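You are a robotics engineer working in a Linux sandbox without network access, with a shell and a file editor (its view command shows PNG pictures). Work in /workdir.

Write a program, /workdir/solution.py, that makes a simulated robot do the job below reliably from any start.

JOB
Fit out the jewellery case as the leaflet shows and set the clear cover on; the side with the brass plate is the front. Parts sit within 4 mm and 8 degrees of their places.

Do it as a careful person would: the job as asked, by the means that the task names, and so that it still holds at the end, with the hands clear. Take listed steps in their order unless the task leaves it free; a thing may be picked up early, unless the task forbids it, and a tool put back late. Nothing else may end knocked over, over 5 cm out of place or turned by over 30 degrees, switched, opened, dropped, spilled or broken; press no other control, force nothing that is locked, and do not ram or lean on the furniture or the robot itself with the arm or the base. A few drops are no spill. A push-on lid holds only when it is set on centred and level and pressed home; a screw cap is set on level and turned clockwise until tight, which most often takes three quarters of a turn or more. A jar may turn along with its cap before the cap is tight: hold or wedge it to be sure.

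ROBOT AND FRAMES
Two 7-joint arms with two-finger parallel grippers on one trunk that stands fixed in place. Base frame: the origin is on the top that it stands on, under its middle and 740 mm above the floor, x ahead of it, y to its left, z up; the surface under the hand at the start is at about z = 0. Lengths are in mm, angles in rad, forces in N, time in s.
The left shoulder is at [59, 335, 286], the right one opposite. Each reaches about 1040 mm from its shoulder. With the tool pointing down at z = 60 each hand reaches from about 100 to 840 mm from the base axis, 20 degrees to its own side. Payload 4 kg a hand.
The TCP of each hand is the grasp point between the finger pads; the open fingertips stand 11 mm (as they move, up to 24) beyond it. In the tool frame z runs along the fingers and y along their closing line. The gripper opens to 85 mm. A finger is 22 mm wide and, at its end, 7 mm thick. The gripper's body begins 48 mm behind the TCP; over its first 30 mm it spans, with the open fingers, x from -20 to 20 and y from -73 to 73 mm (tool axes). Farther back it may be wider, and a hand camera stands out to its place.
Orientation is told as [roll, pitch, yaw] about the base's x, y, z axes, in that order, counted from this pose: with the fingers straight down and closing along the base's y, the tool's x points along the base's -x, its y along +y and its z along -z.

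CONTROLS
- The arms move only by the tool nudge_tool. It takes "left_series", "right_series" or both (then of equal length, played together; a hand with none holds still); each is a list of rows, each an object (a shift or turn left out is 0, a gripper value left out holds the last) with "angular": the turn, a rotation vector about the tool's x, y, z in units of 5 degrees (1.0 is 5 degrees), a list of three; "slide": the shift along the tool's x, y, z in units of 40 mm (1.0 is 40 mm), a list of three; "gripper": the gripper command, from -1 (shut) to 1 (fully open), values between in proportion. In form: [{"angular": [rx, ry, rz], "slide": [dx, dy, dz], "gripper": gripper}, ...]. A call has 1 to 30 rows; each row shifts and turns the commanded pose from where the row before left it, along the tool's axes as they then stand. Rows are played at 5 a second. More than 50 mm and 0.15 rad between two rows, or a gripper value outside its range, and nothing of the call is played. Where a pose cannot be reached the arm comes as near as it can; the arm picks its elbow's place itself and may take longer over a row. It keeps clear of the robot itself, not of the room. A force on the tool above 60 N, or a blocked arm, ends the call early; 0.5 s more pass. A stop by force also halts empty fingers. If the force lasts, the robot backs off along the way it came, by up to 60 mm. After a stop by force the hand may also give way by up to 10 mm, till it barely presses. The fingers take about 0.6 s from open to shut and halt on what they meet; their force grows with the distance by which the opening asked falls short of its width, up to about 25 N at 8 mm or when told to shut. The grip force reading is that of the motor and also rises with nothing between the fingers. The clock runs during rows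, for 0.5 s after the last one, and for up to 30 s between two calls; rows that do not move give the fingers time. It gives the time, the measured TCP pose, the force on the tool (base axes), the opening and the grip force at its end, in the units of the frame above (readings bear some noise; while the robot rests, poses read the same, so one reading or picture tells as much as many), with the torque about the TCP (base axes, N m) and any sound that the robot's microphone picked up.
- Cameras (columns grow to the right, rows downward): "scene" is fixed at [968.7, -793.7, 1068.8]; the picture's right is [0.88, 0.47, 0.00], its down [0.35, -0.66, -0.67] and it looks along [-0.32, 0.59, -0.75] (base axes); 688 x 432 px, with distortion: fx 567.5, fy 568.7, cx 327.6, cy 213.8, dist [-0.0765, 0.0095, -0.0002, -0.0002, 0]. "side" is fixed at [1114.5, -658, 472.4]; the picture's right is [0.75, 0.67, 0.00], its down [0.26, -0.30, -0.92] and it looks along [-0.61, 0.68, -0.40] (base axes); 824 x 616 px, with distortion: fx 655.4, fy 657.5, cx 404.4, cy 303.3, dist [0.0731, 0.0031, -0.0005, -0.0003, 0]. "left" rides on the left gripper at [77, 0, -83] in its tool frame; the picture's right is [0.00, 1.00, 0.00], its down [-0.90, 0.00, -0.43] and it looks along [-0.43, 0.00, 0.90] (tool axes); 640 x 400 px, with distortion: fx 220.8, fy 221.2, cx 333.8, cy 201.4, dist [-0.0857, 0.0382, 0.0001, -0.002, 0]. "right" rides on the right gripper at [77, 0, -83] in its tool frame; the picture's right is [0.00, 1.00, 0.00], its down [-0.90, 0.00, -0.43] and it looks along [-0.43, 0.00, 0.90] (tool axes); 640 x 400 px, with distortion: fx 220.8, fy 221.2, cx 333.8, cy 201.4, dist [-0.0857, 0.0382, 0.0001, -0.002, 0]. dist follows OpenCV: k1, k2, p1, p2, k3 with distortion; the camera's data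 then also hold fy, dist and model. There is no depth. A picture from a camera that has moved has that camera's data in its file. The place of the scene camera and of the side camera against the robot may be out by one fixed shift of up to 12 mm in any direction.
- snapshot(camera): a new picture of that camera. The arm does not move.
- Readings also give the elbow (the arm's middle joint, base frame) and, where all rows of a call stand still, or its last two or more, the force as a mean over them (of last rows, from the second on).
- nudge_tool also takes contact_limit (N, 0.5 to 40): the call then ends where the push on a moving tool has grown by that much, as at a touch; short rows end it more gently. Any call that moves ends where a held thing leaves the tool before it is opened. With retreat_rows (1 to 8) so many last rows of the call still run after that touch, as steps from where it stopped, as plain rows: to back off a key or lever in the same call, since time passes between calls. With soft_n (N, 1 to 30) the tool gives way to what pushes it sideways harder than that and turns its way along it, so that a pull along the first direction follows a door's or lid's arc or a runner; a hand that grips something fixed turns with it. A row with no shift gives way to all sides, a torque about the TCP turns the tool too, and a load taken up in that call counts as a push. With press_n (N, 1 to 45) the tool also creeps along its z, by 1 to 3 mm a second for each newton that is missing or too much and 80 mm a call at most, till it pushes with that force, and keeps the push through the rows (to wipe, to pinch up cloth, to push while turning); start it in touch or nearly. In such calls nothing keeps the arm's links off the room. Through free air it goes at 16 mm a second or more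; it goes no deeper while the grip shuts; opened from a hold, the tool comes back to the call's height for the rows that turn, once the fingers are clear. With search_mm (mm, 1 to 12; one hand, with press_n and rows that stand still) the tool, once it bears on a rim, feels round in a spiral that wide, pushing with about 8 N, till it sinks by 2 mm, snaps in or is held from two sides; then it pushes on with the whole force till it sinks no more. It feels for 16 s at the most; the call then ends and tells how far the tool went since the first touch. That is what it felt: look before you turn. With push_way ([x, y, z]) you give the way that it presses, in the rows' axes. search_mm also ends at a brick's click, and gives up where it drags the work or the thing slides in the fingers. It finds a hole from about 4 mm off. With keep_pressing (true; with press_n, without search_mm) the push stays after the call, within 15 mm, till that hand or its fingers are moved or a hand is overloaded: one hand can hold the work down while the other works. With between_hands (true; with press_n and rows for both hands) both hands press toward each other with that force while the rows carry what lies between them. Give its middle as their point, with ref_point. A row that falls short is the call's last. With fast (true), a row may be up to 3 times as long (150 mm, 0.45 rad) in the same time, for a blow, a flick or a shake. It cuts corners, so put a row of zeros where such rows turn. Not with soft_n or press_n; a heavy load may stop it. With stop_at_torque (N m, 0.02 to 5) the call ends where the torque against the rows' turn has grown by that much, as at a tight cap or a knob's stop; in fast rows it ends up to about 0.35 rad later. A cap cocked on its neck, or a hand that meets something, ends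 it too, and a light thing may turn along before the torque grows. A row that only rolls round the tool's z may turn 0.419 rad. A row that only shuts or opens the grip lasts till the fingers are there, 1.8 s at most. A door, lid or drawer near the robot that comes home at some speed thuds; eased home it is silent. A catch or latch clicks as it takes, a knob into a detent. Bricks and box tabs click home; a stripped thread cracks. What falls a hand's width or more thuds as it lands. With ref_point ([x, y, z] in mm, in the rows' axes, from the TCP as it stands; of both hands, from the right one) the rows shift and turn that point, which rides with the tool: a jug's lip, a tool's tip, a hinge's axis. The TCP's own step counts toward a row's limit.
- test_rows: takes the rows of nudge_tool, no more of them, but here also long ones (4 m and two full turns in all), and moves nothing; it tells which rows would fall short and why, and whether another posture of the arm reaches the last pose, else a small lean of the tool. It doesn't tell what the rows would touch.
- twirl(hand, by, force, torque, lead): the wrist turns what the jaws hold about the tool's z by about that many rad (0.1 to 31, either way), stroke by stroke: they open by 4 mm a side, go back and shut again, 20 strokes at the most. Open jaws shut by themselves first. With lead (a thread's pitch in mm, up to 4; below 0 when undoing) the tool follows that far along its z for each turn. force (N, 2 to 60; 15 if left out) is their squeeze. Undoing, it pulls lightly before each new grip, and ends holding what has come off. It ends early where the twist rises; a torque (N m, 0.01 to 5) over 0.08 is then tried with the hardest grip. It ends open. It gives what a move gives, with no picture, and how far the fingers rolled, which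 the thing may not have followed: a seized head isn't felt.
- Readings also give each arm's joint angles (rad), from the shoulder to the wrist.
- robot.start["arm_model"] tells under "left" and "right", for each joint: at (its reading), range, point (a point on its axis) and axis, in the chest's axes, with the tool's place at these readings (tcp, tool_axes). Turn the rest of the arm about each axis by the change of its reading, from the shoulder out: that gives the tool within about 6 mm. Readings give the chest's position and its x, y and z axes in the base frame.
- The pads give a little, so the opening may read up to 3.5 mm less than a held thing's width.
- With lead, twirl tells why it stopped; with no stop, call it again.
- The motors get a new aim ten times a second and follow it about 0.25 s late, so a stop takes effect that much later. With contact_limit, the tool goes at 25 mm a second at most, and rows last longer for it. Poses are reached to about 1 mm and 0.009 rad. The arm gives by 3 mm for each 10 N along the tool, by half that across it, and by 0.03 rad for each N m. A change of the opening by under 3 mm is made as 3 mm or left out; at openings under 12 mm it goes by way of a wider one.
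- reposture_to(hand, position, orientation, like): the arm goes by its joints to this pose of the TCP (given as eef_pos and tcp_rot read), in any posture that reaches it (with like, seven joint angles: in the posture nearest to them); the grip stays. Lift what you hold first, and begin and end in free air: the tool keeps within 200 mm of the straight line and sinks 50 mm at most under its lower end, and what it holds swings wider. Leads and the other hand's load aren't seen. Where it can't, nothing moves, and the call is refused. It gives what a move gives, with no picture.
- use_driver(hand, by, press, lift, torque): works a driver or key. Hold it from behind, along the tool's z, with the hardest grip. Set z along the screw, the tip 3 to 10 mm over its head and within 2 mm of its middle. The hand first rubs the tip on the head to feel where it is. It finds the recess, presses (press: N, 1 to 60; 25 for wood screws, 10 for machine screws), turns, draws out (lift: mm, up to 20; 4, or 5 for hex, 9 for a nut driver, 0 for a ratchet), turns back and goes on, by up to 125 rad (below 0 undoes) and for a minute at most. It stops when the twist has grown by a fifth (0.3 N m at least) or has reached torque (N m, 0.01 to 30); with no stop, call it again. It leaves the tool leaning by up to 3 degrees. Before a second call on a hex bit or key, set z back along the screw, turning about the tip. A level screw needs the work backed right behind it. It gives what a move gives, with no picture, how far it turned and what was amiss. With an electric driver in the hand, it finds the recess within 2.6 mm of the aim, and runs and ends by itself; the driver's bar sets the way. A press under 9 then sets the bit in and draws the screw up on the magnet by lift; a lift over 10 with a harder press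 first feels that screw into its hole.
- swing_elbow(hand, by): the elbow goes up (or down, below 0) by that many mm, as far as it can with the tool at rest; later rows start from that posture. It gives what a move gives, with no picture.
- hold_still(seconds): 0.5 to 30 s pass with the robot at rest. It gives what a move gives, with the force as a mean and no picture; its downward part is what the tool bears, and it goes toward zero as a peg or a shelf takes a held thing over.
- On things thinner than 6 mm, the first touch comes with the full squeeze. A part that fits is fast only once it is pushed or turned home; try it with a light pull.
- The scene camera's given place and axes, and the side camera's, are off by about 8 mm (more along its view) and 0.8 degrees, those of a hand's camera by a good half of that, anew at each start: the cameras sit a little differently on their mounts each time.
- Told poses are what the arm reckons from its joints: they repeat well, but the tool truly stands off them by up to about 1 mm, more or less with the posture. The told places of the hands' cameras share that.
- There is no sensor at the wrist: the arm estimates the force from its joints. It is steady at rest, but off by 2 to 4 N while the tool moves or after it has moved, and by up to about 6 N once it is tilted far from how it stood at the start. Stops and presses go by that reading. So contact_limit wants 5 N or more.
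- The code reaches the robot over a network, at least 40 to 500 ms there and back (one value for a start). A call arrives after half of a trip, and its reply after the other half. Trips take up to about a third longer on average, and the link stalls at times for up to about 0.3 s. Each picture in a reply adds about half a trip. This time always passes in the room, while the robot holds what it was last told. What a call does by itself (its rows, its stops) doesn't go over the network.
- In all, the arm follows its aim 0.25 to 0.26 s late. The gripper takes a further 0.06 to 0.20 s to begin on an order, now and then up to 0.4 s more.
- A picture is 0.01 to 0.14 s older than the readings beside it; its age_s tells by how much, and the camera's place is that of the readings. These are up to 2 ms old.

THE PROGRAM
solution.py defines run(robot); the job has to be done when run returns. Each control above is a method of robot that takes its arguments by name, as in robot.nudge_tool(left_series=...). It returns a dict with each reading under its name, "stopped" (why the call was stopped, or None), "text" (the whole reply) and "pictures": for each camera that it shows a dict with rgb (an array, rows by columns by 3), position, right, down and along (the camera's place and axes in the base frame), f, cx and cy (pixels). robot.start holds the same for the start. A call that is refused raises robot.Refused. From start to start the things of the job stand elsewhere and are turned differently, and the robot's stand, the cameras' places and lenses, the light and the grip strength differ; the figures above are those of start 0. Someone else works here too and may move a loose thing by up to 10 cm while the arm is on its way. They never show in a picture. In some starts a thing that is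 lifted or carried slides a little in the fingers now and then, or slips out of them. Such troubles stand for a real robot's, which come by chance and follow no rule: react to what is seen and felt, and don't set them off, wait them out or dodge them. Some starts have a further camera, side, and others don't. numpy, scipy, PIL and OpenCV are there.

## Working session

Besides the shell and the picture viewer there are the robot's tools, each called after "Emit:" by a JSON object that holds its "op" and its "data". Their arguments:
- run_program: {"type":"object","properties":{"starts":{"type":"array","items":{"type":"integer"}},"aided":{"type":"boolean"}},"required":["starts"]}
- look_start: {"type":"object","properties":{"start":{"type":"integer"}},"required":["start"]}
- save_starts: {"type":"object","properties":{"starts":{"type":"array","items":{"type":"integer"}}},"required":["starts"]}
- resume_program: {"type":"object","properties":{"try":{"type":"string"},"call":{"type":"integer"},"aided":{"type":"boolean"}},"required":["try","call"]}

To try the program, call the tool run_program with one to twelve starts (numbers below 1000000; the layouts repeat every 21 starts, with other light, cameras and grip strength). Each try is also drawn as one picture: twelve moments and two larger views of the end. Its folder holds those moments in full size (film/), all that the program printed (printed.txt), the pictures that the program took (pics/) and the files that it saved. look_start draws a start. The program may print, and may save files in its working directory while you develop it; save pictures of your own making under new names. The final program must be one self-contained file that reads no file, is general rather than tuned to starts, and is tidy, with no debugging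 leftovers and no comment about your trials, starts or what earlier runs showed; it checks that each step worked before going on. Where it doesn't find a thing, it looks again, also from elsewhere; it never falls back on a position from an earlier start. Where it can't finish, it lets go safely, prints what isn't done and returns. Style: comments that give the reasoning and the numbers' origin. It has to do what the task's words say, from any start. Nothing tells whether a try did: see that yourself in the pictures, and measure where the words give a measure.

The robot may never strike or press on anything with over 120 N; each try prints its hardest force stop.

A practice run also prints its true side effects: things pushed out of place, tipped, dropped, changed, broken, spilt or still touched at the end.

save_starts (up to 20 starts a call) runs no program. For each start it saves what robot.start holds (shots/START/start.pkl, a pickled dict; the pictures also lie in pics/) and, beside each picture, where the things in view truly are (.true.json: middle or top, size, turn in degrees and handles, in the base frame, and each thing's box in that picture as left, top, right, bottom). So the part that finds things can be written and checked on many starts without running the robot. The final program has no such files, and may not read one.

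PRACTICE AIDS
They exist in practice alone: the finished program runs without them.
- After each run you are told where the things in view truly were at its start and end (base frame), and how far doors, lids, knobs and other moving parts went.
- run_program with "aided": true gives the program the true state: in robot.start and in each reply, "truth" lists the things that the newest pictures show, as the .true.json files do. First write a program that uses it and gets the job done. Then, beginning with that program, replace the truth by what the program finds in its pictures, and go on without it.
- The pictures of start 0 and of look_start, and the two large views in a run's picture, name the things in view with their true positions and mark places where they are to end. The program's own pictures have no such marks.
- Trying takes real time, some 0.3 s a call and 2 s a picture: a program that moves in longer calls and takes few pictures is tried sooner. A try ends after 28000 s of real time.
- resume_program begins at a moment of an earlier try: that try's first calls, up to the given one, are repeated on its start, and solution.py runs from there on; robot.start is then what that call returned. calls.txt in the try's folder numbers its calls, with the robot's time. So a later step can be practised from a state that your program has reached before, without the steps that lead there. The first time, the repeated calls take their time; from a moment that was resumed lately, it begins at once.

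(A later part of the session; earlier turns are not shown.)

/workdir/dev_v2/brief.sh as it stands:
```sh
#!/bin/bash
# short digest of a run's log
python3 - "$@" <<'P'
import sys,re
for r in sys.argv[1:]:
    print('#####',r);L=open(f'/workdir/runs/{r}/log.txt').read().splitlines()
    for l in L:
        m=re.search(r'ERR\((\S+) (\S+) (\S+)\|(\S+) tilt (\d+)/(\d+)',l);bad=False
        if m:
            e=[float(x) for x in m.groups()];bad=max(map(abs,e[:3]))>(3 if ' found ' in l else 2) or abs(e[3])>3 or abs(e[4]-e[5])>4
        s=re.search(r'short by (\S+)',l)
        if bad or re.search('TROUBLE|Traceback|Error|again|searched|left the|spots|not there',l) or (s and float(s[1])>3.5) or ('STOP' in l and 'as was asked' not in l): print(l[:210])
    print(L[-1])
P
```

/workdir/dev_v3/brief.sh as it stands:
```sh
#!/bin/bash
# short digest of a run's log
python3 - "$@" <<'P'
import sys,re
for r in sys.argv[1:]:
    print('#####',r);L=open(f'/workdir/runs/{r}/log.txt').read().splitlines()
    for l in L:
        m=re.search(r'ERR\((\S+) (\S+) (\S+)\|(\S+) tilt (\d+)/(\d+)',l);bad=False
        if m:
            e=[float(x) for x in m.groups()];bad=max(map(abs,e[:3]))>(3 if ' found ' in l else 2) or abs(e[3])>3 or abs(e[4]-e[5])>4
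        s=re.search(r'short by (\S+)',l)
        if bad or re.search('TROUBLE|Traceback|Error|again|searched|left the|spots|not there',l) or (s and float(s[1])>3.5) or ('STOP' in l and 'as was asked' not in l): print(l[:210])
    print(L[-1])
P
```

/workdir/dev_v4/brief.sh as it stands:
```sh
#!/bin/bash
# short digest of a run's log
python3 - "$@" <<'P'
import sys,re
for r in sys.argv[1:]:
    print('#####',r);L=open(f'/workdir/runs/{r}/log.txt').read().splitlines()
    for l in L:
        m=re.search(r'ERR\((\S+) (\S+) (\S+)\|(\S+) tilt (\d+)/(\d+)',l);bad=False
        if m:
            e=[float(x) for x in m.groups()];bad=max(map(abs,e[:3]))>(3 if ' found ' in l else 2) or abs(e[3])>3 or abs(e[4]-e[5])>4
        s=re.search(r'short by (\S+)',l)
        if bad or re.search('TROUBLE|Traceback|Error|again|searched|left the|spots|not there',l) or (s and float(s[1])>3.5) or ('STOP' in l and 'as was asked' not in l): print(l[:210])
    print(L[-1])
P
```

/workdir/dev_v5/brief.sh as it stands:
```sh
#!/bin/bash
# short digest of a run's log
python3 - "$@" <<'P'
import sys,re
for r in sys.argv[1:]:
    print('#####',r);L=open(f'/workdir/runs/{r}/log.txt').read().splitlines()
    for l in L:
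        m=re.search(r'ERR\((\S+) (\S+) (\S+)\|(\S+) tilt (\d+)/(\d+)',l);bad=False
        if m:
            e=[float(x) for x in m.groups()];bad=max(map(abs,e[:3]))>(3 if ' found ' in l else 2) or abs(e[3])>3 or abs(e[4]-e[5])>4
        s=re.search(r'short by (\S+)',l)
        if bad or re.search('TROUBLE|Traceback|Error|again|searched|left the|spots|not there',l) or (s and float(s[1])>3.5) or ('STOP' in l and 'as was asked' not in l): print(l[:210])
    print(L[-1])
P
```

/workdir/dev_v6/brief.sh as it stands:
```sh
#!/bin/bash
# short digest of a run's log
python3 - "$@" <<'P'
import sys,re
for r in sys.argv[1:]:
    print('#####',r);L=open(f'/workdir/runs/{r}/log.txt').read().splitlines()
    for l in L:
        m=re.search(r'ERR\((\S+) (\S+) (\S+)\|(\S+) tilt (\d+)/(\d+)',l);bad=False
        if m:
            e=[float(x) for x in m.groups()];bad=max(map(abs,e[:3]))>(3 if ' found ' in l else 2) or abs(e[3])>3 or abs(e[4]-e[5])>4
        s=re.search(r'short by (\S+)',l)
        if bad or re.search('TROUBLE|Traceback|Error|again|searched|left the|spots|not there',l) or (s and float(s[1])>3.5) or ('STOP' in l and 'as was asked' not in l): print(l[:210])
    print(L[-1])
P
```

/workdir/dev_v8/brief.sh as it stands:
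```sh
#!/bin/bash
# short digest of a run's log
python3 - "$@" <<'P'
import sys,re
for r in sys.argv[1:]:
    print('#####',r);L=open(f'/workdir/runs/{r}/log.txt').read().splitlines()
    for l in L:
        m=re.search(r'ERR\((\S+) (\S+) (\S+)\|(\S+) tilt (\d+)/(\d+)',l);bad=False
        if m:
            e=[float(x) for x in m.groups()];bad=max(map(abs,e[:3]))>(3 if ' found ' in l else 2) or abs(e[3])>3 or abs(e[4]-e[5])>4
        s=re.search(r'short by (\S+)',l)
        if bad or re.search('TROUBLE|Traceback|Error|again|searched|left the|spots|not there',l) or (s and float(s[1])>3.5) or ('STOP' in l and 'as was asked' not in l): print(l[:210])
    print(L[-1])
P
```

Emit:
{"op": "run_program", "data": {"starts": [105,106,107,108,109,110,111,112,113,114,115], "aided": true}}

```text
start 105: the program ran to its end; ended at 831 s after 581 calls; force stops 0; side effects: none; picture: runs/029_start105/film.png
truly, at the start (base frame, mm): jewellery case middle [520.0, -14.0, 19.0], turned -176.0 degrees; long divider middle [345.0, 265.0, 18.0], turned 90.0 degrees; short divider middle [495.0, 180.0, 18.0], turned 180.0 degrees; short divider middle [495.0, 230.0, 18.0], turned 180.0 degrees; short divider middle [495.0, 280.0, 18.0], turned 180.0 degrees; ring roll middle [600.0, -368.0, 25.0], turned -66.0 degrees; ring roll middle [597.0, -275.0, 25.0], turned -82.0 degrees; ring roll middle [533.0, -155.0, 25.0], turned 93.0 degrees; ring roll middle [583.0, -188.0, 25.0], turned 174.0 degrees; watch pillow middle [610.0, 318.0, 23.0], turned -178.0 degrees; watch pillow middle [450.0, 350.0, 25.0], turned 90.0 degrees; ring cone middle [509.0, -274.0, 30.0], turned 174.0 degrees; case cover middle [396.0, -263.0, 47.0], turned 84.0 degrees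; cover board middle [464.0, -270.0, 3.0], turned 84.0 degrees; divider rack middle [450.0, 265.0, 8.0], turned 90.0 degrees; case leaflet middle [179.0, -61.0, 133.0], turned 89.0 degrees
truly, at the end (base frame, mm): jewellery case middle [529.0, -15.0, 19.0], turned -175.0 degrees; long divider middle [529.0, -15.0, 24.0], turned 5.0 degrees; short divider middle [478.0, -19.0, 24.0], turned 95.0 degrees; short divider middle [580.0, -11.0, 24.0], turned 95.0 degrees; short divider middle [529.0, -15.0, 24.0], turned 95.0 degrees; ring roll middle [449.0, 28.0, 31.0], turned 5.0 degrees; ring roll middle [550.0, 37.0, 31.0], turned 5.0 degrees; ring roll middle [553.0, 5.0, 31.0], turned -175.0 degrees; ring roll middle [451.0, -4.0, 31.0], turned -175.0 degrees; watch pillow middle [608.0, -42.0, 31.0], turned -175.0 degrees; watch pillow middle [505.0, -51.0, 31.0], turned 5.0 degrees; ring cone middle [603.0, 25.0, 36.0], turned -175.0 degrees; case cover middle [529.0, -14.0, 53.0], turned -175.0 degrees; purple t-shirt middle [275.0, -544.0, 40.0], its own corners (two of the hem, then the upper outer ends) [[279.0, -464.0, 6.0], [298.0, -539.0, 5.0], [177.0, -560.0, 5.0], [348.0, -484.0, 7.0]], the middle of its top edge [223.0, -634.0, 5.0], 17% lying open; blue jeans middle [269.0, 514.0, 40.0], its own corners (two of the hem, then the upper outer ends) [[400.0, 538.0, 45.0], [294.0, 614.0, 29.0], [190.0, 614.0, 6.0], [243.0, 516.0, 10.0]], the middle of its top edge [185.0, 529.0, 5.0], 22% lying open; returns basket middle [265.0, -535.0, 43.0], turned 180.0 degrees
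the left arm was stopped in row 9 (left hand): the held thing left the tool
The case is fitted out and covered.

start 106: the program ran to its end; ended at 1077 s after 729 calls; force stops 0; side effects: none; picture: runs/029_start106/film.png
truly, at the start (base frame, mm): jewellery case middle [593.0, 181.0, 19.0], turned -14.0 degrees; long divider middle [445.0, 465.0, 18.0], turned 90.0 degrees; short divider middle [595.0, 380.0, 18.0], turned 180.0 degrees; short divider middle [595.0, 430.0, 18.0], turned 180.0 degrees; short divider middle [595.0, 480.0, 18.0], turned 180.0 degrees; ring roll middle [660.0, -178.0, 25.0], turned 90.0 degrees; ring roll middle [660.0, -116.0, 25.0], turned 180.0 degrees; ring roll middle [660.0, -54.0, 25.0], turned 90.0 degrees; ring roll middle [660.0, 8.0, 25.0], turned 180.0 degrees; watch pillow middle [711.0, 578.0, 23.0], turned -20.0 degrees; watch pillow middle [639.0, 535.0, 25.0], turned 2.0 degrees; ring cone middle [595.0, -85.0, 30.0], turned 180.0 degrees; case cover middle [482.0, -85.0, 47.0], turned 90.0 degrees; case leaflet middle [275.0, 225.0, 133.0], turned 92.0 degrees; cover board middle [550.0, -85.0, 3.0], turned 90.0 degrees; divider rack middle [550.0, 465.0, 8.0], turned 90.0 degrees
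truly, at the end (base frame, mm): jewellery case middle [588.0, 182.0, 19.0], turned -13.0 degrees; long divider middle [588.0, 181.0, 24.0], turned -13.0 degrees; short divider middle [588.0, 182.0, 24.0], turned 77.0 degrees; short divider middle [538.0, 194.0, 24.0], turned 77.0 degrees; short divider middle [637.0, 169.0, 24.0], turned 77.0 degrees; ring roll middle [552.0, 139.0, 31.0], turned -13.0 degrees; ring roll middle [658.0, 146.0, 31.0], turned 166.0 degrees; ring roll middle [650.0, 116.0, 31.0], turned 166.0 degrees; ring roll middle [559.0, 169.0, 31.0], turned 167.0 degrees; watch pillow middle [619.0, 209.0, 31.0], turned -13.0 degrees; watch pillow middle [522.0, 232.0, 31.0], turned -13.0 degrees; ring cone middle [506.0, 167.0, 36.0], turned 167.0 degrees; case cover middle [587.0, 183.0, 53.0], turned 167.0 degrees; blue jeans middle [369.0, 714.0, 40.0], its own corners (two of the hem, then the upper outer ends) [[500.0, 738.0, 45.0], [394.0, 814.0, 29.0], [290.0, 814.0, 6.0], [343.0, 716.0, 10.0]], the middle of its top edge [285.0, 729.0, 5.0], 22% lying open; purple t-shirt middle [375.0, -344.0, 40.0], its own corners (two of the hem, then the upper outer ends) [[379.0, -264.0, 6.0], [398.0, -339.0, 5.0], [277.0, -360.0, 5.0], [448.0, -284.0, 7.0]], the middle of its top edge [323.0, -434.0, 5.0], 17% lying open; orders basket middle [365.0, 715.0, 43.0], turned 180.0 degrees
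the left arm was stopped in row 3 (left hand): the held thing left the tool
the left arm was stopped in row 4 (left hand): the held thing left the tool
the right arm was stopped in row 10 (right hand): the held thing left the tool
the left arm was stopped in row 2 (left hand): the held thing left the tool
The case is fitted out and covered.

start 107: the program ran to its end; ended at 761 s after 539 calls; force stops 0; side effects: none; picture: runs/029_start107/film.png
truly, at the start (base frame, mm): jewellery case middle [530.0, 7.0, 19.0], turned -179.0 degrees; long divider middle [344.0, 251.0, 18.0], turned 89.0 degrees; short divider middle [492.0, 163.0, 18.0], turned 179.0 degrees; short divider middle [493.0, 213.0, 18.0], turned 179.0 degrees; short divider middle [494.0, 263.0, 18.0], turned 179.0 degrees; ring roll middle [515.0, -391.0, 25.0], turned -163.0 degrees; ring roll middle [607.0, -348.0, 23.0], turned -160.0 degrees; ring roll middle [560.0, -254.0, 25.0], turned 90.0 degrees; ring roll middle [541.0, -170.0, 25.0], turned -119.0 degrees; watch pillow middle [533.0, 319.0, 25.0], turned 38.0 degrees; watch pillow middle [451.0, 334.0, 25.0], turned 89.0 degrees; ring cone middle [495.0, -285.0, 30.0], turned 180.0 degrees; case cover middle [382.0, -285.0, 47.0], turned 90.0 degrees; divider rack middle [449.0, 249.0, 8.0], turned 89.0 degrees; case leaflet middle [177.0, 18.0, 133.0], turned 92.0 degrees; cover board middle [450.0, -285.0, 3.0], turned 90.0 degrees
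truly, at the end (base frame, mm): jewellery case middle [529.0, 8.0, 19.0], turned -179.0 degrees; long divider middle [529.0, 7.0, 24.0], turned 1.0 degrees; short divider middle [478.0, 7.0, 24.0], turned 91.0 degrees; short divider middle [580.0, 8.0, 24.0], turned 91.0 degrees; short divider middle [529.0, 7.0, 24.0], turned 91.0 degrees; ring roll middle [451.0, 55.0, 31.0], turned 0.0 degrees; ring roll middle [453.0, 24.0, 31.0], turned 0.0 degrees; ring roll middle [554.0, 57.0, 31.0], turned -179.0 degrees; ring roll middle [555.0, 27.0, 31.0], turned 1.0 degrees; watch pillow middle [607.0, -24.0, 31.0], turned 1.0 degrees; watch pillow middle [505.0, -26.0, 31.0], turned 1.0 degrees; ring cone middle [604.0, 42.0, 36.0], turned -179.0 degrees; case cover middle [528.0, 7.0, 53.0], turned -180.0 degrees; purple t-shirt middle [275.0, -544.0, 40.0], its own corners (two of the hem, then the upper outer ends) [[279.0, -464.0, 6.0], [298.0, -539.0, 5.0], [177.0, -560.0, 5.0], [348.0, -484.0, 7.0]], the middle of its top edge [223.0, -634.0, 5.0], 17% lying open; blue jeans middle [269.0, 514.0, 40.0], its own corners (two of the hem, then the upper outer ends) [[400.0, 538.0, 45.0], [294.0, 614.0, 29.0], [190.0, 614.0, 6.0], [243.0, 516.0, 10.0]], the middle of its top edge [185.0, 529.0, 5.0], 22% lying open; returns basket middle [265.0, -535.0, 43.0], turned 180.0 degrees
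The case is fitted out and covered.

start 108: the program ran to its end; ended at 1076 s after 683 calls; force stops 0; side effects: none; picture: runs/029_start108/film.png
truly, at the start (base frame, mm): jewellery case middle [544.0, 178.0, 19.0], turned -84.0 degrees; long divider middle [445.0, 465.0, 18.0], turned 90.0 degrees; short divider middle [595.0, 380.0, 18.0], turned 180.0 degrees; short divider middle [595.0, 430.0, 18.0], turned 180.0 degrees; short divider middle [595.0, 480.0, 18.0], turned 180.0 degrees; ring roll middle [605.0, -183.0, 25.0], turned -82.0 degrees; ring roll middle [734.0, -128.0, 15.0], turned 72.0 degrees; ring roll middle [681.0, -48.0, 25.0], turned -97.0 degrees; ring roll middle [678.0, 24.0, 25.0], turned -75.0 degrees; watch pillow middle [630.0, 533.0, 25.0], turned -56.0 degrees; watch pillow middle [550.0, 550.0, 25.0], turned 90.0 degrees; ring cone middle [595.0, -85.0, 30.0], turned 180.0 degrees; case cover middle [482.0, -85.0, 47.0], turned 90.0 degrees; divider rack middle [550.0, 465.0, 8.0], turned 90.0 degrees; case leaflet middle [284.0, 238.0, 133.0], turned 91.0 degrees; cover board middle [550.0, -85.0, 3.0], turned 90.0 degrees
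truly, at the end (base frame, mm): jewellery case middle [544.0, 185.0, 19.0], turned -83.0 degrees; long divider middle [544.0, 185.0, 24.0], turned -83.0 degrees; short divider middle [550.0, 135.0, 24.0], turned -173.0 degrees; short divider middle [544.0, 185.0, 24.0], turned -173.0 degrees; short divider middle [538.0, 236.0, 24.0], turned -173.0 degrees; ring roll middle [492.0, 205.0, 31.0], turned -83.0 degrees; ring roll middle [535.0, 107.0, 31.0], turned -83.0 degrees; ring roll middle [504.0, 104.0, 31.0], turned -83.0 degrees; ring roll middle [523.0, 209.0, 31.0], turned -83.0 degrees; watch pillow middle [580.0, 164.0, 31.0], turned -82.0 degrees; watch pillow middle [568.0, 266.0, 31.0], turned 97.0 degrees; ring cone middle [502.0, 257.0, 36.0], turned -83.0 degrees; case cover middle [544.0, 184.0, 53.0], turned 97.0 degrees; blue jeans middle [369.0, 714.0, 40.0], its own corners (two of the hem, then the upper outer ends) [[500.0, 738.0, 45.0], [394.0, 814.0, 29.0], [290.0, 814.0, 6.0], [343.0, 716.0, 10.0]], the middle of its top edge [285.0, 729.0, 5.0], 22% lying open; purple t-shirt middle [375.0, -344.0, 40.0], its own corners (two of the hem, then the upper outer ends) [[379.0, -264.0, 6.0], [398.0, -339.0, 5.0], [277.0, -360.0, 5.0], [448.0, -284.0, 7.0]], the middle of its top edge [323.0, -434.0, 5.0], 17% lying open; orders basket middle [365.0, 715.0, 43.0], turned 180.0 degrees
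the left arm was stopped in row 6 (left hand): the held thing left the tool
The case is fitted out and covered.

start 109: the program ran to its end; ended at 1487 s after 854 calls; force stops 0; side effects: none; picture: runs/029_start109/film.png
truly, at the start (base frame, mm): jewellery case middle [474.0, -10.0, 19.0], turned -87.0 degrees; long divider middle [345.0, 265.0, 18.0], turned 90.0 degrees; short divider middle [495.0, 180.0, 18.0], turned 180.0 degrees; short divider middle [495.0, 230.0, 18.0], turned 180.0 degrees; short divider middle [495.0, 280.0, 18.0], turned 180.0 degrees; ring roll middle [589.0, -402.0, 25.0], turned 63.0 degrees; ring roll middle [606.0, -317.0, 24.0], turned 131.0 degrees; ring roll middle [560.0, -254.0, 25.0], turned 90.0 degrees; ring roll middle [586.0, -181.0, 25.0], turned -32.0 degrees; watch pillow middle [552.0, 331.0, 25.0], turned 138.0 degrees; watch pillow middle [450.0, 350.0, 25.0], turned 90.0 degrees; ring cone middle [495.0, -285.0, 30.0], turned 180.0 degrees; case cover middle [382.0, -285.0, 47.0], turned 90.0 degrees; divider rack middle [450.0, 265.0, 8.0], turned 90.0 degrees; cover board middle [450.0, -285.0, 3.0], turned 90.0 degrees; case leaflet middle [169.0, 0.0, 133.0], turned 89.0 degrees
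truly, at the end (base frame, mm): jewellery case middle [475.0, -5.0, 19.0], turned -87.0 degrees; long divider middle [475.0, -5.0, 24.0], turned 93.0 degrees; short divider middle [478.0, -56.0, 24.0], turned -177.0 degrees; short divider middle [472.0, 46.0, 24.0], turned -177.0 degrees; short divider middle [475.0, -5.0, 24.0], turned -176.0 degrees; ring roll middle [456.0, 20.0, 31.0], turned 93.0 degrees; ring roll middle [462.0, -81.0, 31.0], turned 93.0 degrees; ring roll middle [424.0, 19.0, 31.0], turned 93.0 degrees; ring roll middle [430.0, -83.0, 31.0], turned -87.0 degrees; watch pillow middle [503.0, 72.0, 31.0], turned 93.0 degrees; watch pillow middle [511.0, -27.0, 31.0], turned 94.0 degrees; ring cone middle [437.0, 70.0, 36.0], turned -86.0 degrees; case cover middle [475.0, -6.0, 53.0], turned 93.0 degrees; purple t-shirt middle [275.0, -544.0, 40.0], its own corners (two of the hem, then the upper outer ends) [[279.0, -464.0, 6.0], [298.0, -539.0, 5.0], [177.0, -560.0, 5.0], [348.0, -484.0, 7.0]], the middle of its top edge [223.0, -634.0, 5.0], 17% lying open; blue jeans middle [269.0, 514.0, 40.0], its own corners (two of the hem, then the upper outer ends) [[400.0, 538.0, 45.0], [294.0, 614.0, 29.0], [190.0, 614.0, 6.0], [243.0, 516.0, 10.0]], the middle of its top edge [185.0, 529.0, 5.0], 22% lying open; returns basket middle [265.0, -535.0, 43.0], turned 180.0 degrees
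the ring roll slipped out of the fingers
solution.py:1810: UserWarning: Gimbal lock detected. Setting third angle to zero since it is not possible to uniquely determine all angles.
  if isinstance(a,(list,tuple)): return '['+' '.join(map(_fmt,a))+']'
the watch pillow does not sit in its place
the watch pillow is not where it was
the watch pillow does not sit in its place
the cover did not go in
The case is fitted out and covered.

start 110: the program ran to its end; ended at 781 s after 594 calls; force stops 0; side effects: none; picture: runs/029_start110/film.png
truly, at the start (base frame, mm): jewellery case middle [556.0, 192.0, 19.0], turned 96.0 degrees; long divider middle [445.0, 465.0, 18.0], turned 90.0 degrees; short divider middle [595.0, 380.0, 18.0], turned -180.0 degrees; short divider middle [595.0, 430.0, 18.0], turned -180.0 degrees; short divider middle [595.0, 480.0, 18.0], turned -180.0 degrees; ring roll middle [634.0, -195.0, 25.0], turned 126.0 degrees; ring roll middle [708.0, -200.0, 23.0], turned 37.0 degrees; ring roll middle [668.0, -31.0, 25.0], turned -175.0 degrees; ring roll middle [596.0, -22.0, 25.0], turned 4.0 degrees; watch pillow middle [677.0, 553.0, 25.0], turned -46.0 degrees; watch pillow middle [529.0, 554.0, 25.0], turned -43.0 degrees; ring cone middle [595.0, -85.0, 30.0], turned 180.0 degrees; case cover middle [482.0, -85.0, 47.0], turned 90.0 degrees; cover board middle [550.0, -85.0, 3.0], turned 90.0 degrees; divider rack middle [550.0, 465.0, 8.0], turned 90.0 degrees; case leaflet middle [280.0, 228.0, 133.0], turned 91.0 degrees
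truly, at the end (base frame, mm): jewellery case middle [556.0, 188.0, 19.0], turned 96.0 degrees; long divider middle [557.0, 188.0, 24.0], turned -84.0 degrees; short divider middle [562.0, 137.0, 24.0], turned -174.0 degrees; short divider middle [556.0, 187.0, 24.0], turned -174.0 degrees; short divider middle [551.0, 238.0, 24.0], turned -174.0 degrees; ring roll middle [577.0, 165.0, 31.0], turned 96.0 degrees; ring roll middle [567.0, 265.0, 31.0], turned 95.0 degrees; ring roll middle [608.0, 168.0, 31.0], turned -84.0 degrees; ring roll middle [597.0, 269.0, 31.0], turned 95.0 degrees; watch pillow middle [531.0, 109.0, 31.0], turned -84.0 degrees; watch pillow middle [520.0, 208.0, 31.0], turned -84.0 degrees; ring cone middle [597.0, 115.0, 36.0], turned -85.0 degrees; case cover middle [556.0, 187.0, 53.0], turned 96.0 degrees; blue jeans middle [369.0, 715.0, 40.0], its own corners (two of the hem, then the upper outer ends) [[500.0, 738.0, 45.0], [394.0, 814.0, 29.0], [290.0, 814.0, 6.0], [343.0, 716.0, 10.0]], the middle of its top edge [285.0, 729.0, 5.0], 22% lying open; purple t-shirt middle [375.0, -344.0, 40.0], its own corners (two of the hem, then the upper outer ends) [[379.0, -264.0, 6.0], [398.0, -339.0, 5.0], [277.0, -360.0, 5.0], [448.0, -283.0, 7.0]], the middle of its top edge [323.0, -434.0, 5.0], 17% lying open; orders basket middle [365.0, 715.0, 43.0], turned -180.0 degrees
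truly, parts that move: pink card box right back ear turns from 90 (shut) to 0 (open) degrees: 0 at the start, 0 to 0 on the way, 0 at the end; pink card box right lid wing turns from 90 (shut) to 0 (open) degrees: 0 at the start, 0 to 0 on the way, 0 at the end; pink card box right side turns from 90 (shut) to 0 (open) degrees: 0 at the start, 0 to 0 on the way, 0 at the end; pink card box right front ear turns from 90 (shut) to 0 (open) degrees: -0 at the start, -0 to -0 on the way, -0 at the end
The case is fitted out and covered.

start 111: the program ran to its end; ended at 766 s after 560 calls; force stops 0; side effects: none; picture: runs/029_start111/film.png
truly, at the start (base frame, mm): jewellery case middle [510.0, -65.0, 19.0], turned 87.0 degrees; long divider middle [395.0, 215.0, 18.0], turned 90.0 degrees; short divider middle [545.0, 130.0, 18.0], turned 180.0 degrees; short divider middle [545.0, 180.0, 18.0], turned 180.0 degrees; short divider middle [545.0, 230.0, 18.0], turned 180.0 degrees; ring roll middle [562.0, -427.0, 25.0], turned 88.0 degrees; ring roll middle [610.0, -366.0, 25.0], turned 180.0 degrees; ring roll middle [646.0, -197.0, 22.0], turned -94.0 degrees; ring roll middle [539.0, -229.0, 25.0], turned 89.0 degrees; watch pillow middle [660.0, 350.0, 22.0], turned 83.0 degrees; watch pillow middle [575.0, 297.0, 25.0], turned -114.0 degrees; ring cone middle [545.0, -335.0, 30.0], turned 180.0 degrees; case cover middle [432.0, -335.0, 47.0], turned 90.0 degrees; divider rack middle [500.0, 215.0, 8.0], turned 90.0 degrees; cover board middle [500.0, -335.0, 3.0], turned 90.0 degrees; case leaflet middle [220.0, -39.0, 133.0], turned 89.0 degrees
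truly, at the end (base frame, mm): jewellery case middle [511.0, -71.0, 19.0], turned 88.0 degrees; long divider middle [511.0, -71.0, 24.0], turned 88.0 degrees; short divider middle [513.0, -21.0, 24.0], turned 178.0 degrees; short divider middle [511.0, -72.0, 24.0], turned 178.0 degrees; short divider middle [510.0, -122.0, 24.0], turned 178.0 degrees; ring roll middle [559.0, -98.0, 31.0], turned 87.0 degrees; ring roll middle [563.0, 4.0, 31.0], turned -92.0 degrees; ring roll middle [532.0, 5.0, 31.0], turned -92.0 degrees; ring roll middle [529.0, -97.0, 31.0], turned 87.0 degrees; watch pillow middle [478.0, -45.0, 31.0], turned 87.0 degrees; watch pillow middle [475.0, -147.0, 31.0], turned -92.0 degrees; ring cone middle [542.0, -149.0, 36.0], turned -92.0 degrees; case cover middle [511.0, -70.0, 53.0], turned 88.0 degrees; purple t-shirt middle [325.0, -594.0, 40.0], its own corners (two of the hem, then the upper outer ends) [[329.0, -514.0, 6.0], [348.0, -589.0, 5.0], [226.0, -610.0, 5.0], [398.0, -534.0, 7.0]], the middle of its top edge [273.0, -684.0, 5.0], 17% lying open; blue jeans middle [319.0, 464.0, 40.0], its own corners (two of the hem, then the upper outer ends) [[450.0, 488.0, 45.0], [344.0, 564.0, 29.0], [240.0, 564.0, 6.0], [293.0, 466.0, 10.0]], the middle of its top edge [235.0, 479.0, 5.0], 22% lying open; returns basket middle [315.0, -585.0, 43.0], turned 180.0 degrees
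the watch pillow is not where it was
The case is fitted out and covered.

start 112: the program ran to its end; ended at 817 s after 581 calls; force stops 0; side effects: none; picture: runs/029_start112/film.png
truly, at the start (base frame, mm): jewellery case middle [583.0, 185.0, 19.0], turned -89.0 degrees; long divider middle [445.0, 465.0, 18.0], turned 90.0 degrees; short divider middle [595.0, 380.0, 18.0], turned 180.0 degrees; short divider middle [595.0, 430.0, 18.0], turned 180.0 degrees; short divider middle [595.0, 480.0, 18.0], turned 180.0 degrees; ring roll middle [606.0, -180.0, 25.0], turned 6.0 degrees; ring roll middle [743.0, -189.0, 15.0], turned -99.0 degrees; ring roll middle [593.0, 8.0, 25.0], turned 87.0 degrees; ring roll middle [675.0, -35.0, 25.0], turned 106.0 degrees; watch pillow middle [683.0, 562.0, 25.0], turned 100.0 degrees; watch pillow middle [550.0, 550.0, 25.0], turned 90.0 degrees; ring cone middle [595.0, -85.0, 30.0], turned 180.0 degrees; case cover middle [482.0, -85.0, 47.0], turned 90.0 degrees; cover board middle [550.0, -85.0, 3.0], turned 90.0 degrees; divider rack middle [550.0, 465.0, 8.0], turned 90.0 degrees; case leaflet middle [286.0, 221.0, 133.0], turned 90.0 degrees
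truly, at the end (base frame, mm): jewellery case middle [583.0, 188.0, 19.0], turned -89.0 degrees; long divider middle [583.0, 188.0, 24.0], turned -89.0 degrees; short divider middle [583.0, 188.0, 24.0], turned -179.0 degrees; short divider middle [582.0, 239.0, 24.0], turned -179.0 degrees; short divider middle [584.0, 137.0, 24.0], turned -179.0 degrees; ring roll middle [534.0, 110.0, 31.0], turned -89.0 degrees; ring roll middle [566.0, 111.0, 31.0], turned -89.0 degrees; ring roll middle [533.0, 213.0, 31.0], turned 91.0 degrees; ring roll middle [565.0, 214.0, 31.0], turned 91.0 degrees; watch pillow middle [617.0, 162.0, 31.0], turned 91.0 degrees; watch pillow middle [615.0, 263.0, 31.0], turned 91.0 degrees; ring cone middle [549.0, 264.0, 36.0], turned -89.0 degrees; case cover middle [583.0, 188.0, 53.0], turned 91.0 degrees; blue jeans middle [369.0, 714.0, 40.0], its own corners (two of the hem, then the upper outer ends) [[500.0, 738.0, 45.0], [394.0, 814.0, 29.0], [290.0, 814.0, 6.0], [343.0, 716.0, 10.0]], the middle of its top edge [285.0, 729.0, 5.0], 22% lying open; orders basket middle [365.0, 715.0, 43.0], turned 180.0 degrees; purple t-shirt middle [375.0, -344.0, 40.0], its own corners (two of the hem, then the upper outer ends) [[379.0, -264.0, 6.0], [398.0, -339.0, 5.0], [277.0, -360.0, 5.0], [448.0, -284.0, 7.0]], the middle of its top edge [323.0, -434.0, 5.0], 17% lying open
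The case is fitted out and covered.

start 113: the program ran to its end; ended at 1000 s after 574 calls; force stops 0; side effects: none; picture: runs/029_start113/film.png
truly, at the start (base frame, mm): jewellery case middle [529.0, -6.0, 19.0], turned 99.0 degrees; long divider middle [445.0, 265.0, 18.0], turned 90.0 degrees; short divider middle [595.0, 180.0, 18.0], turned -180.0 degrees; short divider middle [595.0, 230.0, 18.0], turned -180.0 degrees; short divider middle [595.0, 280.0, 18.0], turned -180.0 degrees; ring roll middle [623.0, -379.0, 25.0], turned 61.0 degrees; ring roll middle [683.0, -324.0, 25.0], turned 106.0 degrees; ring roll middle [658.0, -244.0, 25.0], turned 90.0 degrees; ring roll middle [657.0, -182.0, 25.0], turned -180.0 degrees; watch pillow middle [707.0, 337.0, 24.0], turned -70.0 degrees; watch pillow middle [561.0, 367.0, 25.0], turned 105.0 degrees; ring cone middle [593.0, -276.0, 30.0], turned -180.0 degrees; case cover middle [480.0, -276.0, 47.0], turned 90.0 degrees; case leaflet middle [283.0, 24.0, 133.0], turned 89.0 degrees; divider rack middle [550.0, 265.0, 8.0], turned 90.0 degrees; cover board middle [548.0, -276.0, 3.0], turned 90.0 degrees
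truly, at the end (base frame, mm): jewellery case middle [529.0, -4.0, 19.0], turned 99.0 degrees; long divider middle [529.0, -4.0, 24.0], turned -81.0 degrees; short divider middle [521.0, 46.0, 24.0], turned -171.0 degrees; short divider middle [537.0, -54.0, 24.0], turned -171.0 degrees; short divider middle [529.0, -4.0, 24.0], turned -171.0 degrees; ring roll middle [551.0, -26.0, 31.0], turned 99.0 degrees; ring roll middle [567.0, 80.0, 31.0], turned 99.0 degrees; ring roll middle [582.0, -21.0, 31.0], turned 99.0 degrees; ring roll middle [536.0, 74.0, 31.0], turned 99.0 degrees; watch pillow middle [492.0, 15.0, 31.0], turned -81.0 degrees; watch pillow middle [508.0, -84.0, 31.0], turned 99.0 degrees; ring cone middle [574.0, -74.0, 36.0], turned -81.0 degrees; case cover middle [529.0, -4.0, 53.0], turned 98.0 degrees; purple t-shirt middle [375.0, -544.0, 40.0], its own corners (two of the hem, then the upper outer ends) [[379.0, -464.0, 6.0], [398.0, -539.0, 5.0], [277.0, -560.0, 5.0], [448.0, -483.0, 7.0]], the middle of its top edge [323.0, -634.0, 5.0], 17% lying open; blue jeans middle [369.0, 515.0, 40.0], its own corners (two of the hem, then the upper outer ends) [[500.0, 538.0, 45.0], [394.0, 614.0, 29.0], [290.0, 614.0, 6.0], [343.0, 516.0, 10.0]], the middle of its top edge [285.0, 529.0, 5.0], 22% lying open; returns basket middle [365.0, -535.0, 43.0], turned 180.0 degrees
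truly, parts that move: pink card box right lid wing turns from 90 (shut) to 0 (open) degrees: 0 at the start, 0 to 0 on the way, 0 at the end; pink card box right back ear turns from 90 (shut) to 0 (open) degrees: 0 at the start, 0 to 0 on the way, 0 at the end; pink card box right front ear turns from 90 (shut) to 0 (open) degrees: -0 at the start, -0 to -0 on the way, -0 at the end; pink card box right side turns from 90 (shut) to 0 (open) degrees: 0 at the start, 0 to 0 on the way, 0 at the end
The case is fitted out and covered.

start 114: the program ran to its end; ended at 905 s after 596 calls; force stops 0; side effects: none; picture: runs/029_start114/film.png
truly, at the start (base frame, mm): jewellery case middle [560.0, 208.0, 19.0], turned 178.0 degrees; long divider middle [445.0, 465.0, 18.0], turned 90.0 degrees; short divider middle [595.0, 380.0, 18.0], turned 180.0 degrees; short divider middle [595.0, 430.0, 18.0], turned 180.0 degrees; short divider middle [595.0, 480.0, 18.0], turned 180.0 degrees; ring roll middle [652.0, -183.0, 25.0], turned -163.0 degrees; ring roll middle [660.0, -116.0, 25.0], turned 180.0 degrees; ring roll middle [695.0, 18.0, 25.0], turned -178.0 degrees; ring roll middle [603.0, 26.0, 25.0], turned -36.0 degrees; watch pillow middle [642.0, 570.0, 25.0], turned 142.0 degrees; watch pillow middle [520.0, 547.0, 25.0], turned -107.0 degrees; ring cone middle [595.0, -85.0, 30.0], turned 180.0 degrees; case cover middle [482.0, -85.0, 47.0], turned 90.0 degrees; case leaflet middle [273.0, 216.0, 133.0], turned 93.0 degrees; divider rack middle [550.0, 465.0, 8.0], turned 90.0 degrees; cover board middle [550.0, -85.0, 3.0], turned 90.0 degrees
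truly, at the end (base frame, mm): jewellery case middle [560.0, 208.0, 19.0], turned 178.0 degrees; long divider middle [560.0, 208.0, 24.0], turned -1.0 degrees; short divider middle [611.0, 207.0, 24.0], turned 88.0 degrees; short divider middle [560.0, 208.0, 24.0], turned 88.0 degrees; short divider middle [509.0, 209.0, 24.0], turned 88.0 degrees; ring roll middle [652.0, -183.0, 25.0], turned -163.0 degrees; ring roll middle [660.0, -116.0, 25.0], turned 180.0 degrees; ring roll middle [695.0, 18.0, 25.0], turned -178.0 degrees; ring roll middle [603.0, 26.0, 25.0], turned -36.0 degrees; watch pillow middle [642.0, 568.0, 25.0], turned 142.0 degrees; watch pillow middle [572.0, 534.0, 25.0], turned -108.0 degrees; ring cone middle [595.0, -85.0, 30.0], turned 180.0 degrees; case cover middle [482.0, -85.0, 47.0], turned 90.0 degrees; blue jeans middle [369.0, 714.0, 40.0], its own corners (two of the hem, then the upper outer ends) [[500.0, 738.0, 45.0], [394.0, 814.0, 29.0], [290.0, 814.0, 6.0], [343.0, 716.0, 10.0]], the middle of its top edge [285.0, 729.0, 5.0], 22% lying open; purple t-shirt middle [375.0, -344.0, 40.0], its own corners (two of the hem, then the upper outer ends) [[379.0, -264.0, 6.0], [398.0, -339.0, 5.0], [277.0, -360.0, 5.0], [448.0, -284.0, 7.0]], the middle of its top edge [323.0, -434.0, 5.0], 17% lying open; orders basket middle [365.0, 715.0, 43.0], turned 180.0 degrees
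the left arm fell short of its goal
the left arm fell short of its goal
the left arm fell short of its goal
the left arm fell short of its goal
the left arm fell short of its goal
the left arm fell short of its goal
the left arm fell short of its goal
the left arm fell short of its goal
Not in place: ring roll, ring roll, ring roll, ring roll, ring cone, watch pillow, watch pillow, cover.

start 115: the program ran to its end; ended at 778 s after 526 calls; force stops 0; side effects: none; picture: runs/029_start115/film.png
truly, at the start (base frame, mm): jewellery case middle [606.0, 155.0, 19.0], turned 173.0 degrees; long divider middle [445.0, 465.0, 18.0], turned 90.0 degrees; short divider middle [595.0, 380.0, 18.0], turned 180.0 degrees; short divider middle [595.0, 430.0, 18.0], turned 180.0 degrees; short divider middle [595.0, 480.0, 18.0], turned 180.0 degrees; ring roll middle [660.0, -178.0, 25.0], turned 90.0 degrees; ring roll middle [660.0, -116.0, 25.0], turned 180.0 degrees; ring roll middle [660.0, -54.0, 25.0], turned 90.0 degrees; ring roll middle [660.0, 8.0, 25.0], turned 180.0 degrees; watch pillow middle [707.0, 587.0, 24.0], turned 129.0 degrees; watch pillow middle [550.0, 550.0, 25.0], turned 90.0 degrees; ring cone middle [595.0, -85.0, 30.0], turned 180.0 degrees; case cover middle [482.0, -85.0, 47.0], turned 90.0 degrees; cover board middle [550.0, -85.0, 3.0], turned 90.0 degrees; divider rack middle [550.0, 465.0, 8.0], turned 90.0 degrees; case leaflet middle [269.0, 258.0, 133.0], turned 86.0 degrees
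truly, at the end (base frame, mm): jewellery case middle [615.0, 153.0, 19.0], turned 173.0 degrees; long divider middle [615.0, 153.0, 24.0], turned -7.0 degrees; short divider middle [615.0, 153.0, 24.0], turned 83.0 degrees; short divider middle [665.0, 147.0, 24.0], turned 83.0 degrees; short divider middle [564.0, 158.0, 24.0], turned 83.0 degrees; ring roll middle [545.0, 211.0, 31.0], turned 173.0 degrees; ring roll middle [541.0, 179.0, 31.0], turned 173.0 degrees; ring roll middle [642.0, 167.0, 31.0], turned -7.0 degrees; ring roll middle [646.0, 199.0, 31.0], turned 174.0 degrees; watch pillow middle [587.0, 123.0, 31.0], turned -7.0 degrees; watch pillow middle [687.0, 110.0, 31.0], turned -7.0 degrees; ring cone middle [694.0, 177.0, 36.0], turned 173.0 degrees; case cover middle [613.0, 153.0, 53.0], turned 173.0 degrees; blue jeans middle [369.0, 714.0, 40.0], its own corners (two of the hem, then the upper outer ends) [[500.0, 738.0, 45.0], [394.0, 814.0, 29.0], [290.0, 814.0, 6.0], [343.0, 716.0, 10.0]], the middle of its top edge [285.0, 729.0, 5.0], 22% lying open; purple t-shirt middle [375.0, -344.0, 40.0], its own corners (two of the hem, then the upper outer ends) [[379.0, -264.0, 6.0], [398.0, -339.0, 5.0], [277.0, -360.0, 5.0], [448.0, -284.0, 7.0]], the middle of its top edge [323.0, -434.0, 5.0], 17% lying open; orders basket middle [365.0, 715.0, 43.0], turned 180.0 degrees
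The case is fitted out and covered.
```

```bash
cd /workdir; dev/brief.sh 029_start114 | head -30; grep -n "====" runs/029_start114/log.txt; tail -3 runs/029_start114/calls.txt | cut -c1-300
```

```text
##### 029_start114
82 208s found long divider <443.3 464.6 18.9|6.7 0.6 90.0> ERR(-2 -0 1|0 tilt 7/0)
82 208s found short divider <595.0 377.5 19.5|-7.7 0.1 -0.2> ERR(0 -2 1|-0 tilt 8/0)
238 531s not there <2.2 -180.8 0.3|-0.0 -0.1 -0.4> <511.7 40.3 97.5|180.0 0.1 54.0> [-1.3  1.6  0.5] [ 3.1 -1.3  1.7  1.5  1.2  1.5 -2.3]
240 533s not there <2.4 -179.2 0.4|0.0 -0.2 -0.4> <513.1 39.5 97.4|180.0 0.2 54.0> [-0.7  0.9 -0.1] [ 3.1 -1.3  1.7  1.5  1.3  1.5 -2.3]
242 534s not there <3.8 -177.3 0.5|0.0 -0.2 -0.9> <515.4 39.5 97.3|180.0 0.2 54.5> [-1.1  0.5 -0.5] [ 3.1 -1.3  1.7  1.5  1.2  1.5 -2.3]
244 536s not there <4.0 -176.4 0.4|-0.0 -0.2 -0.9> <516.3 39.1 97.4|180.0 0.2 54.5> [-1.1 -0.1  0.8] [ 3.1 -1.3  1.7  1.5  1.3  1.5 -2.3]
246 537s not there <5.0 -174.5 0.4|-0.5 -0.2 -0.9> <518.4 38.9 97.4|179.5 0.2 54.5> [-1.5  0.   0.2] [ 3.1 -1.3  1.7  1.5  1.3  1.5 -2.3]
248 539s not there <6.3 -173.5 0.4|-0.5 -0.2 -1.4> <520.0 39.3 97.4|179.5 0.2 55.0> [-2.3  0.3  1. ] [ 3.1 -1.3  1.7  1.5  1.3  1.5 -2.3]
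250 541s not there <6.4 -171.7 -0.5|-0.5 -0.2 -1.4> <521.5 38.3 98.3|179.5 0.2 55.0> [-1.7 -0.1 -0.6] [ 3.1 -1.3  1.7  1.5  1.3  1.5 -2.3]
252 543s not there <7.7 -170.2 -0.8|-0.5 -0.2 -1.4> <523.5 38.5 98.6|179.5 0.2 55.0> [-1.1 -0.5 -0.5] [ 3.1 -1.3  1.7  1.5  1.3  1.5 -2.3]
252 543s TROUBLE the left arm fell short of its goal 
281 611s found watch pillow <641.5 569.3 21.2|3.3 -2.2 142.1> ERR(-0 1 -4|0 tilt 4/0)
283 636s not there <1.0 1.7 -1.6|-0.0 -0.2 -0.2> <486.3 57.2 311.3|180.0 0.2 54.2> [-0.9  1.8 -0.6] [ 3.1 -0.8  1.8  1.2  0.8  1.7 -2.1]
288 643s not there <3.0 -182.1 0.7|0.1 0.2 0.1> <510.6 41.2 97.1|-179.9 -0.2 53.9> [-1.3  0.1  0.7] [ 3.1 -1.3  1.7  1.5  1.3  1.5 -2.3]
290 645s not there <4.2 -180.0 0.9|-0.2 0.1 -0.1> <513.0 40.9 96.9|179.8 -0.1 54.1> [-1.1  0.5  0.4] [ 3.1 -1.3  1.7  1.5  1.3  1.5 -2.3]
292 647s not there <4.3 -178.7 0.5|-0.2 0.1 -0.1> <514.1 40.2 97.3|179.8 -0.1 54.1> [-1.9 -0.2 -0.5] [ 3.1 -1.3  1.6  1.5  1.3  1.5 -2.3]
294 649s not there <4.7 -176.4 0.9|-0.3 0.1 -0.1> <516.2 39.2 96.9|179.7 -0.1 54.1> [-1.1 -0.2 -0.1] [ 3.1 -1.3  1.6  1.5  1.3  1.5 -2.3]
296 651s not there <6.2 -174.4 0.7|-0.5 -0.2 -0.5> <518.7 39.2 97.1|179.5 0.2 54.5> [-0.5  0.3  0. ] [ 3.1 -1.3  1.7  1.5  1.3  1.5 -2.3]
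298 653s not there <6.8 -172.9 0.4|-0.6 -0.2 -0.5> <520.3 38.8 97.4|179.4 0.2 54.5> [-1.3  0.5 -0.2] [ 3.1 -1.3  1.7  1.5  1.3  1.5 -2.3]
300 654s not there <7.6 -172.0 0.7|-0.5 -0.2 -1.0> <521.5 39.0 97.1|179.5 0.2 55.0> [-0.9  1.2  1.1] [ 3.1 -1.3  1.7  1.5  1.3  1.5 -2.3]
302 656s not there <8.5 -169.9 0.4|-0.6 -0.2 -1.0> <523.7 38.4 97.4|179.4 0.2 55.0> [-0.7  0.2 -0.6] [ 3.1 -1.3  1.7  1.5  1.3  1.5 -2.3]
302 656s TROUBLE the left arm fell short of its goal 
332 735s found ring roll <652.5 -184.3 24.4|-0.0 -0.0 20.6> ERR(0 -1 -1|4 tilt 0/0)
337 762s not there <2.5 -179.6 0.5|-0.1 -0.1 -0.3> <512.5 39.5 97.3|179.9 0.1 54.1> [0.  0.4 0.3] [ 3.1 -1.3  1.7  1.5  1.2  1.5 -2.3]
339 763s not there <3.7 -178.1 0.5|-0.1 -0.2 -0.3> <514.4 39.5 97.3|179.9 0.2 54.1> [0.4 0.4 0.5] [ 3.1 -1.3  1.7  1.5  1.3  1.5 -2.3]
341 765s not there <4.3 -176.1 0.5|-0.1 -0.2 -0.3> <516.4 38.8 97.3|179.9 0.2 54.1> [-1.1  0.5  0. ] [ 3.1 -1.3  1.7  1.5  1.3  1.5 -2.3]
343 767s not there <5.2 -174.9 0.9|-0.4 -0.2 -0.6> <517.9 38.9 96.9|179.6 0.2 54.4> [-1.1  1.  -0.6] [ 3.1 -1.3  1.7  1.5  1.3  1.5 -2.3]
345 769s not there <5.5 -173.2 0.3|-0.4 -0.2 -0.6> <519.4 38.1 97.5|179.6 0.2 54.4> [-2.7  0.5 -0.3] [ 3.1 -1.3  1.7  1.5  1.3  1.5 -2.3]
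347 771s not there <6.8 -171.5 0.6|-0.4 -0.2 -0.6> <521.6 38.1 97.2|179.6 0.2 54.4> [-2.2  0.6  0.2] [ 3.1 -1.3  1.7  1.5  1.3  1.5 -2.3]
83:82 208s ==== 0 long divider
108:120 289s ==== 1 short divider
136:157 373s ==== 2 short divider
162:193 439s ==== 3 short divider
187:232 522s ==== 4 ring roll
266:281 611s ==== 4 ring roll
346:332 735s ==== 4 ring roll
425:380 847s ==== 4 ring roll
504:428 952s ==== 4 ring roll
583:478 1073s ==== 4 ring roll
662:526 1177s ==== 4 ring roll
741:574 1286s ==== 4 ring roll
594 895.8 s swing_elbow
595 897.8 s nudge_tool
596 904.5 s reposture_toException ignored on flushing sys.stdout:
BrokenPipeError: [Errno 32] Broken pipe
```

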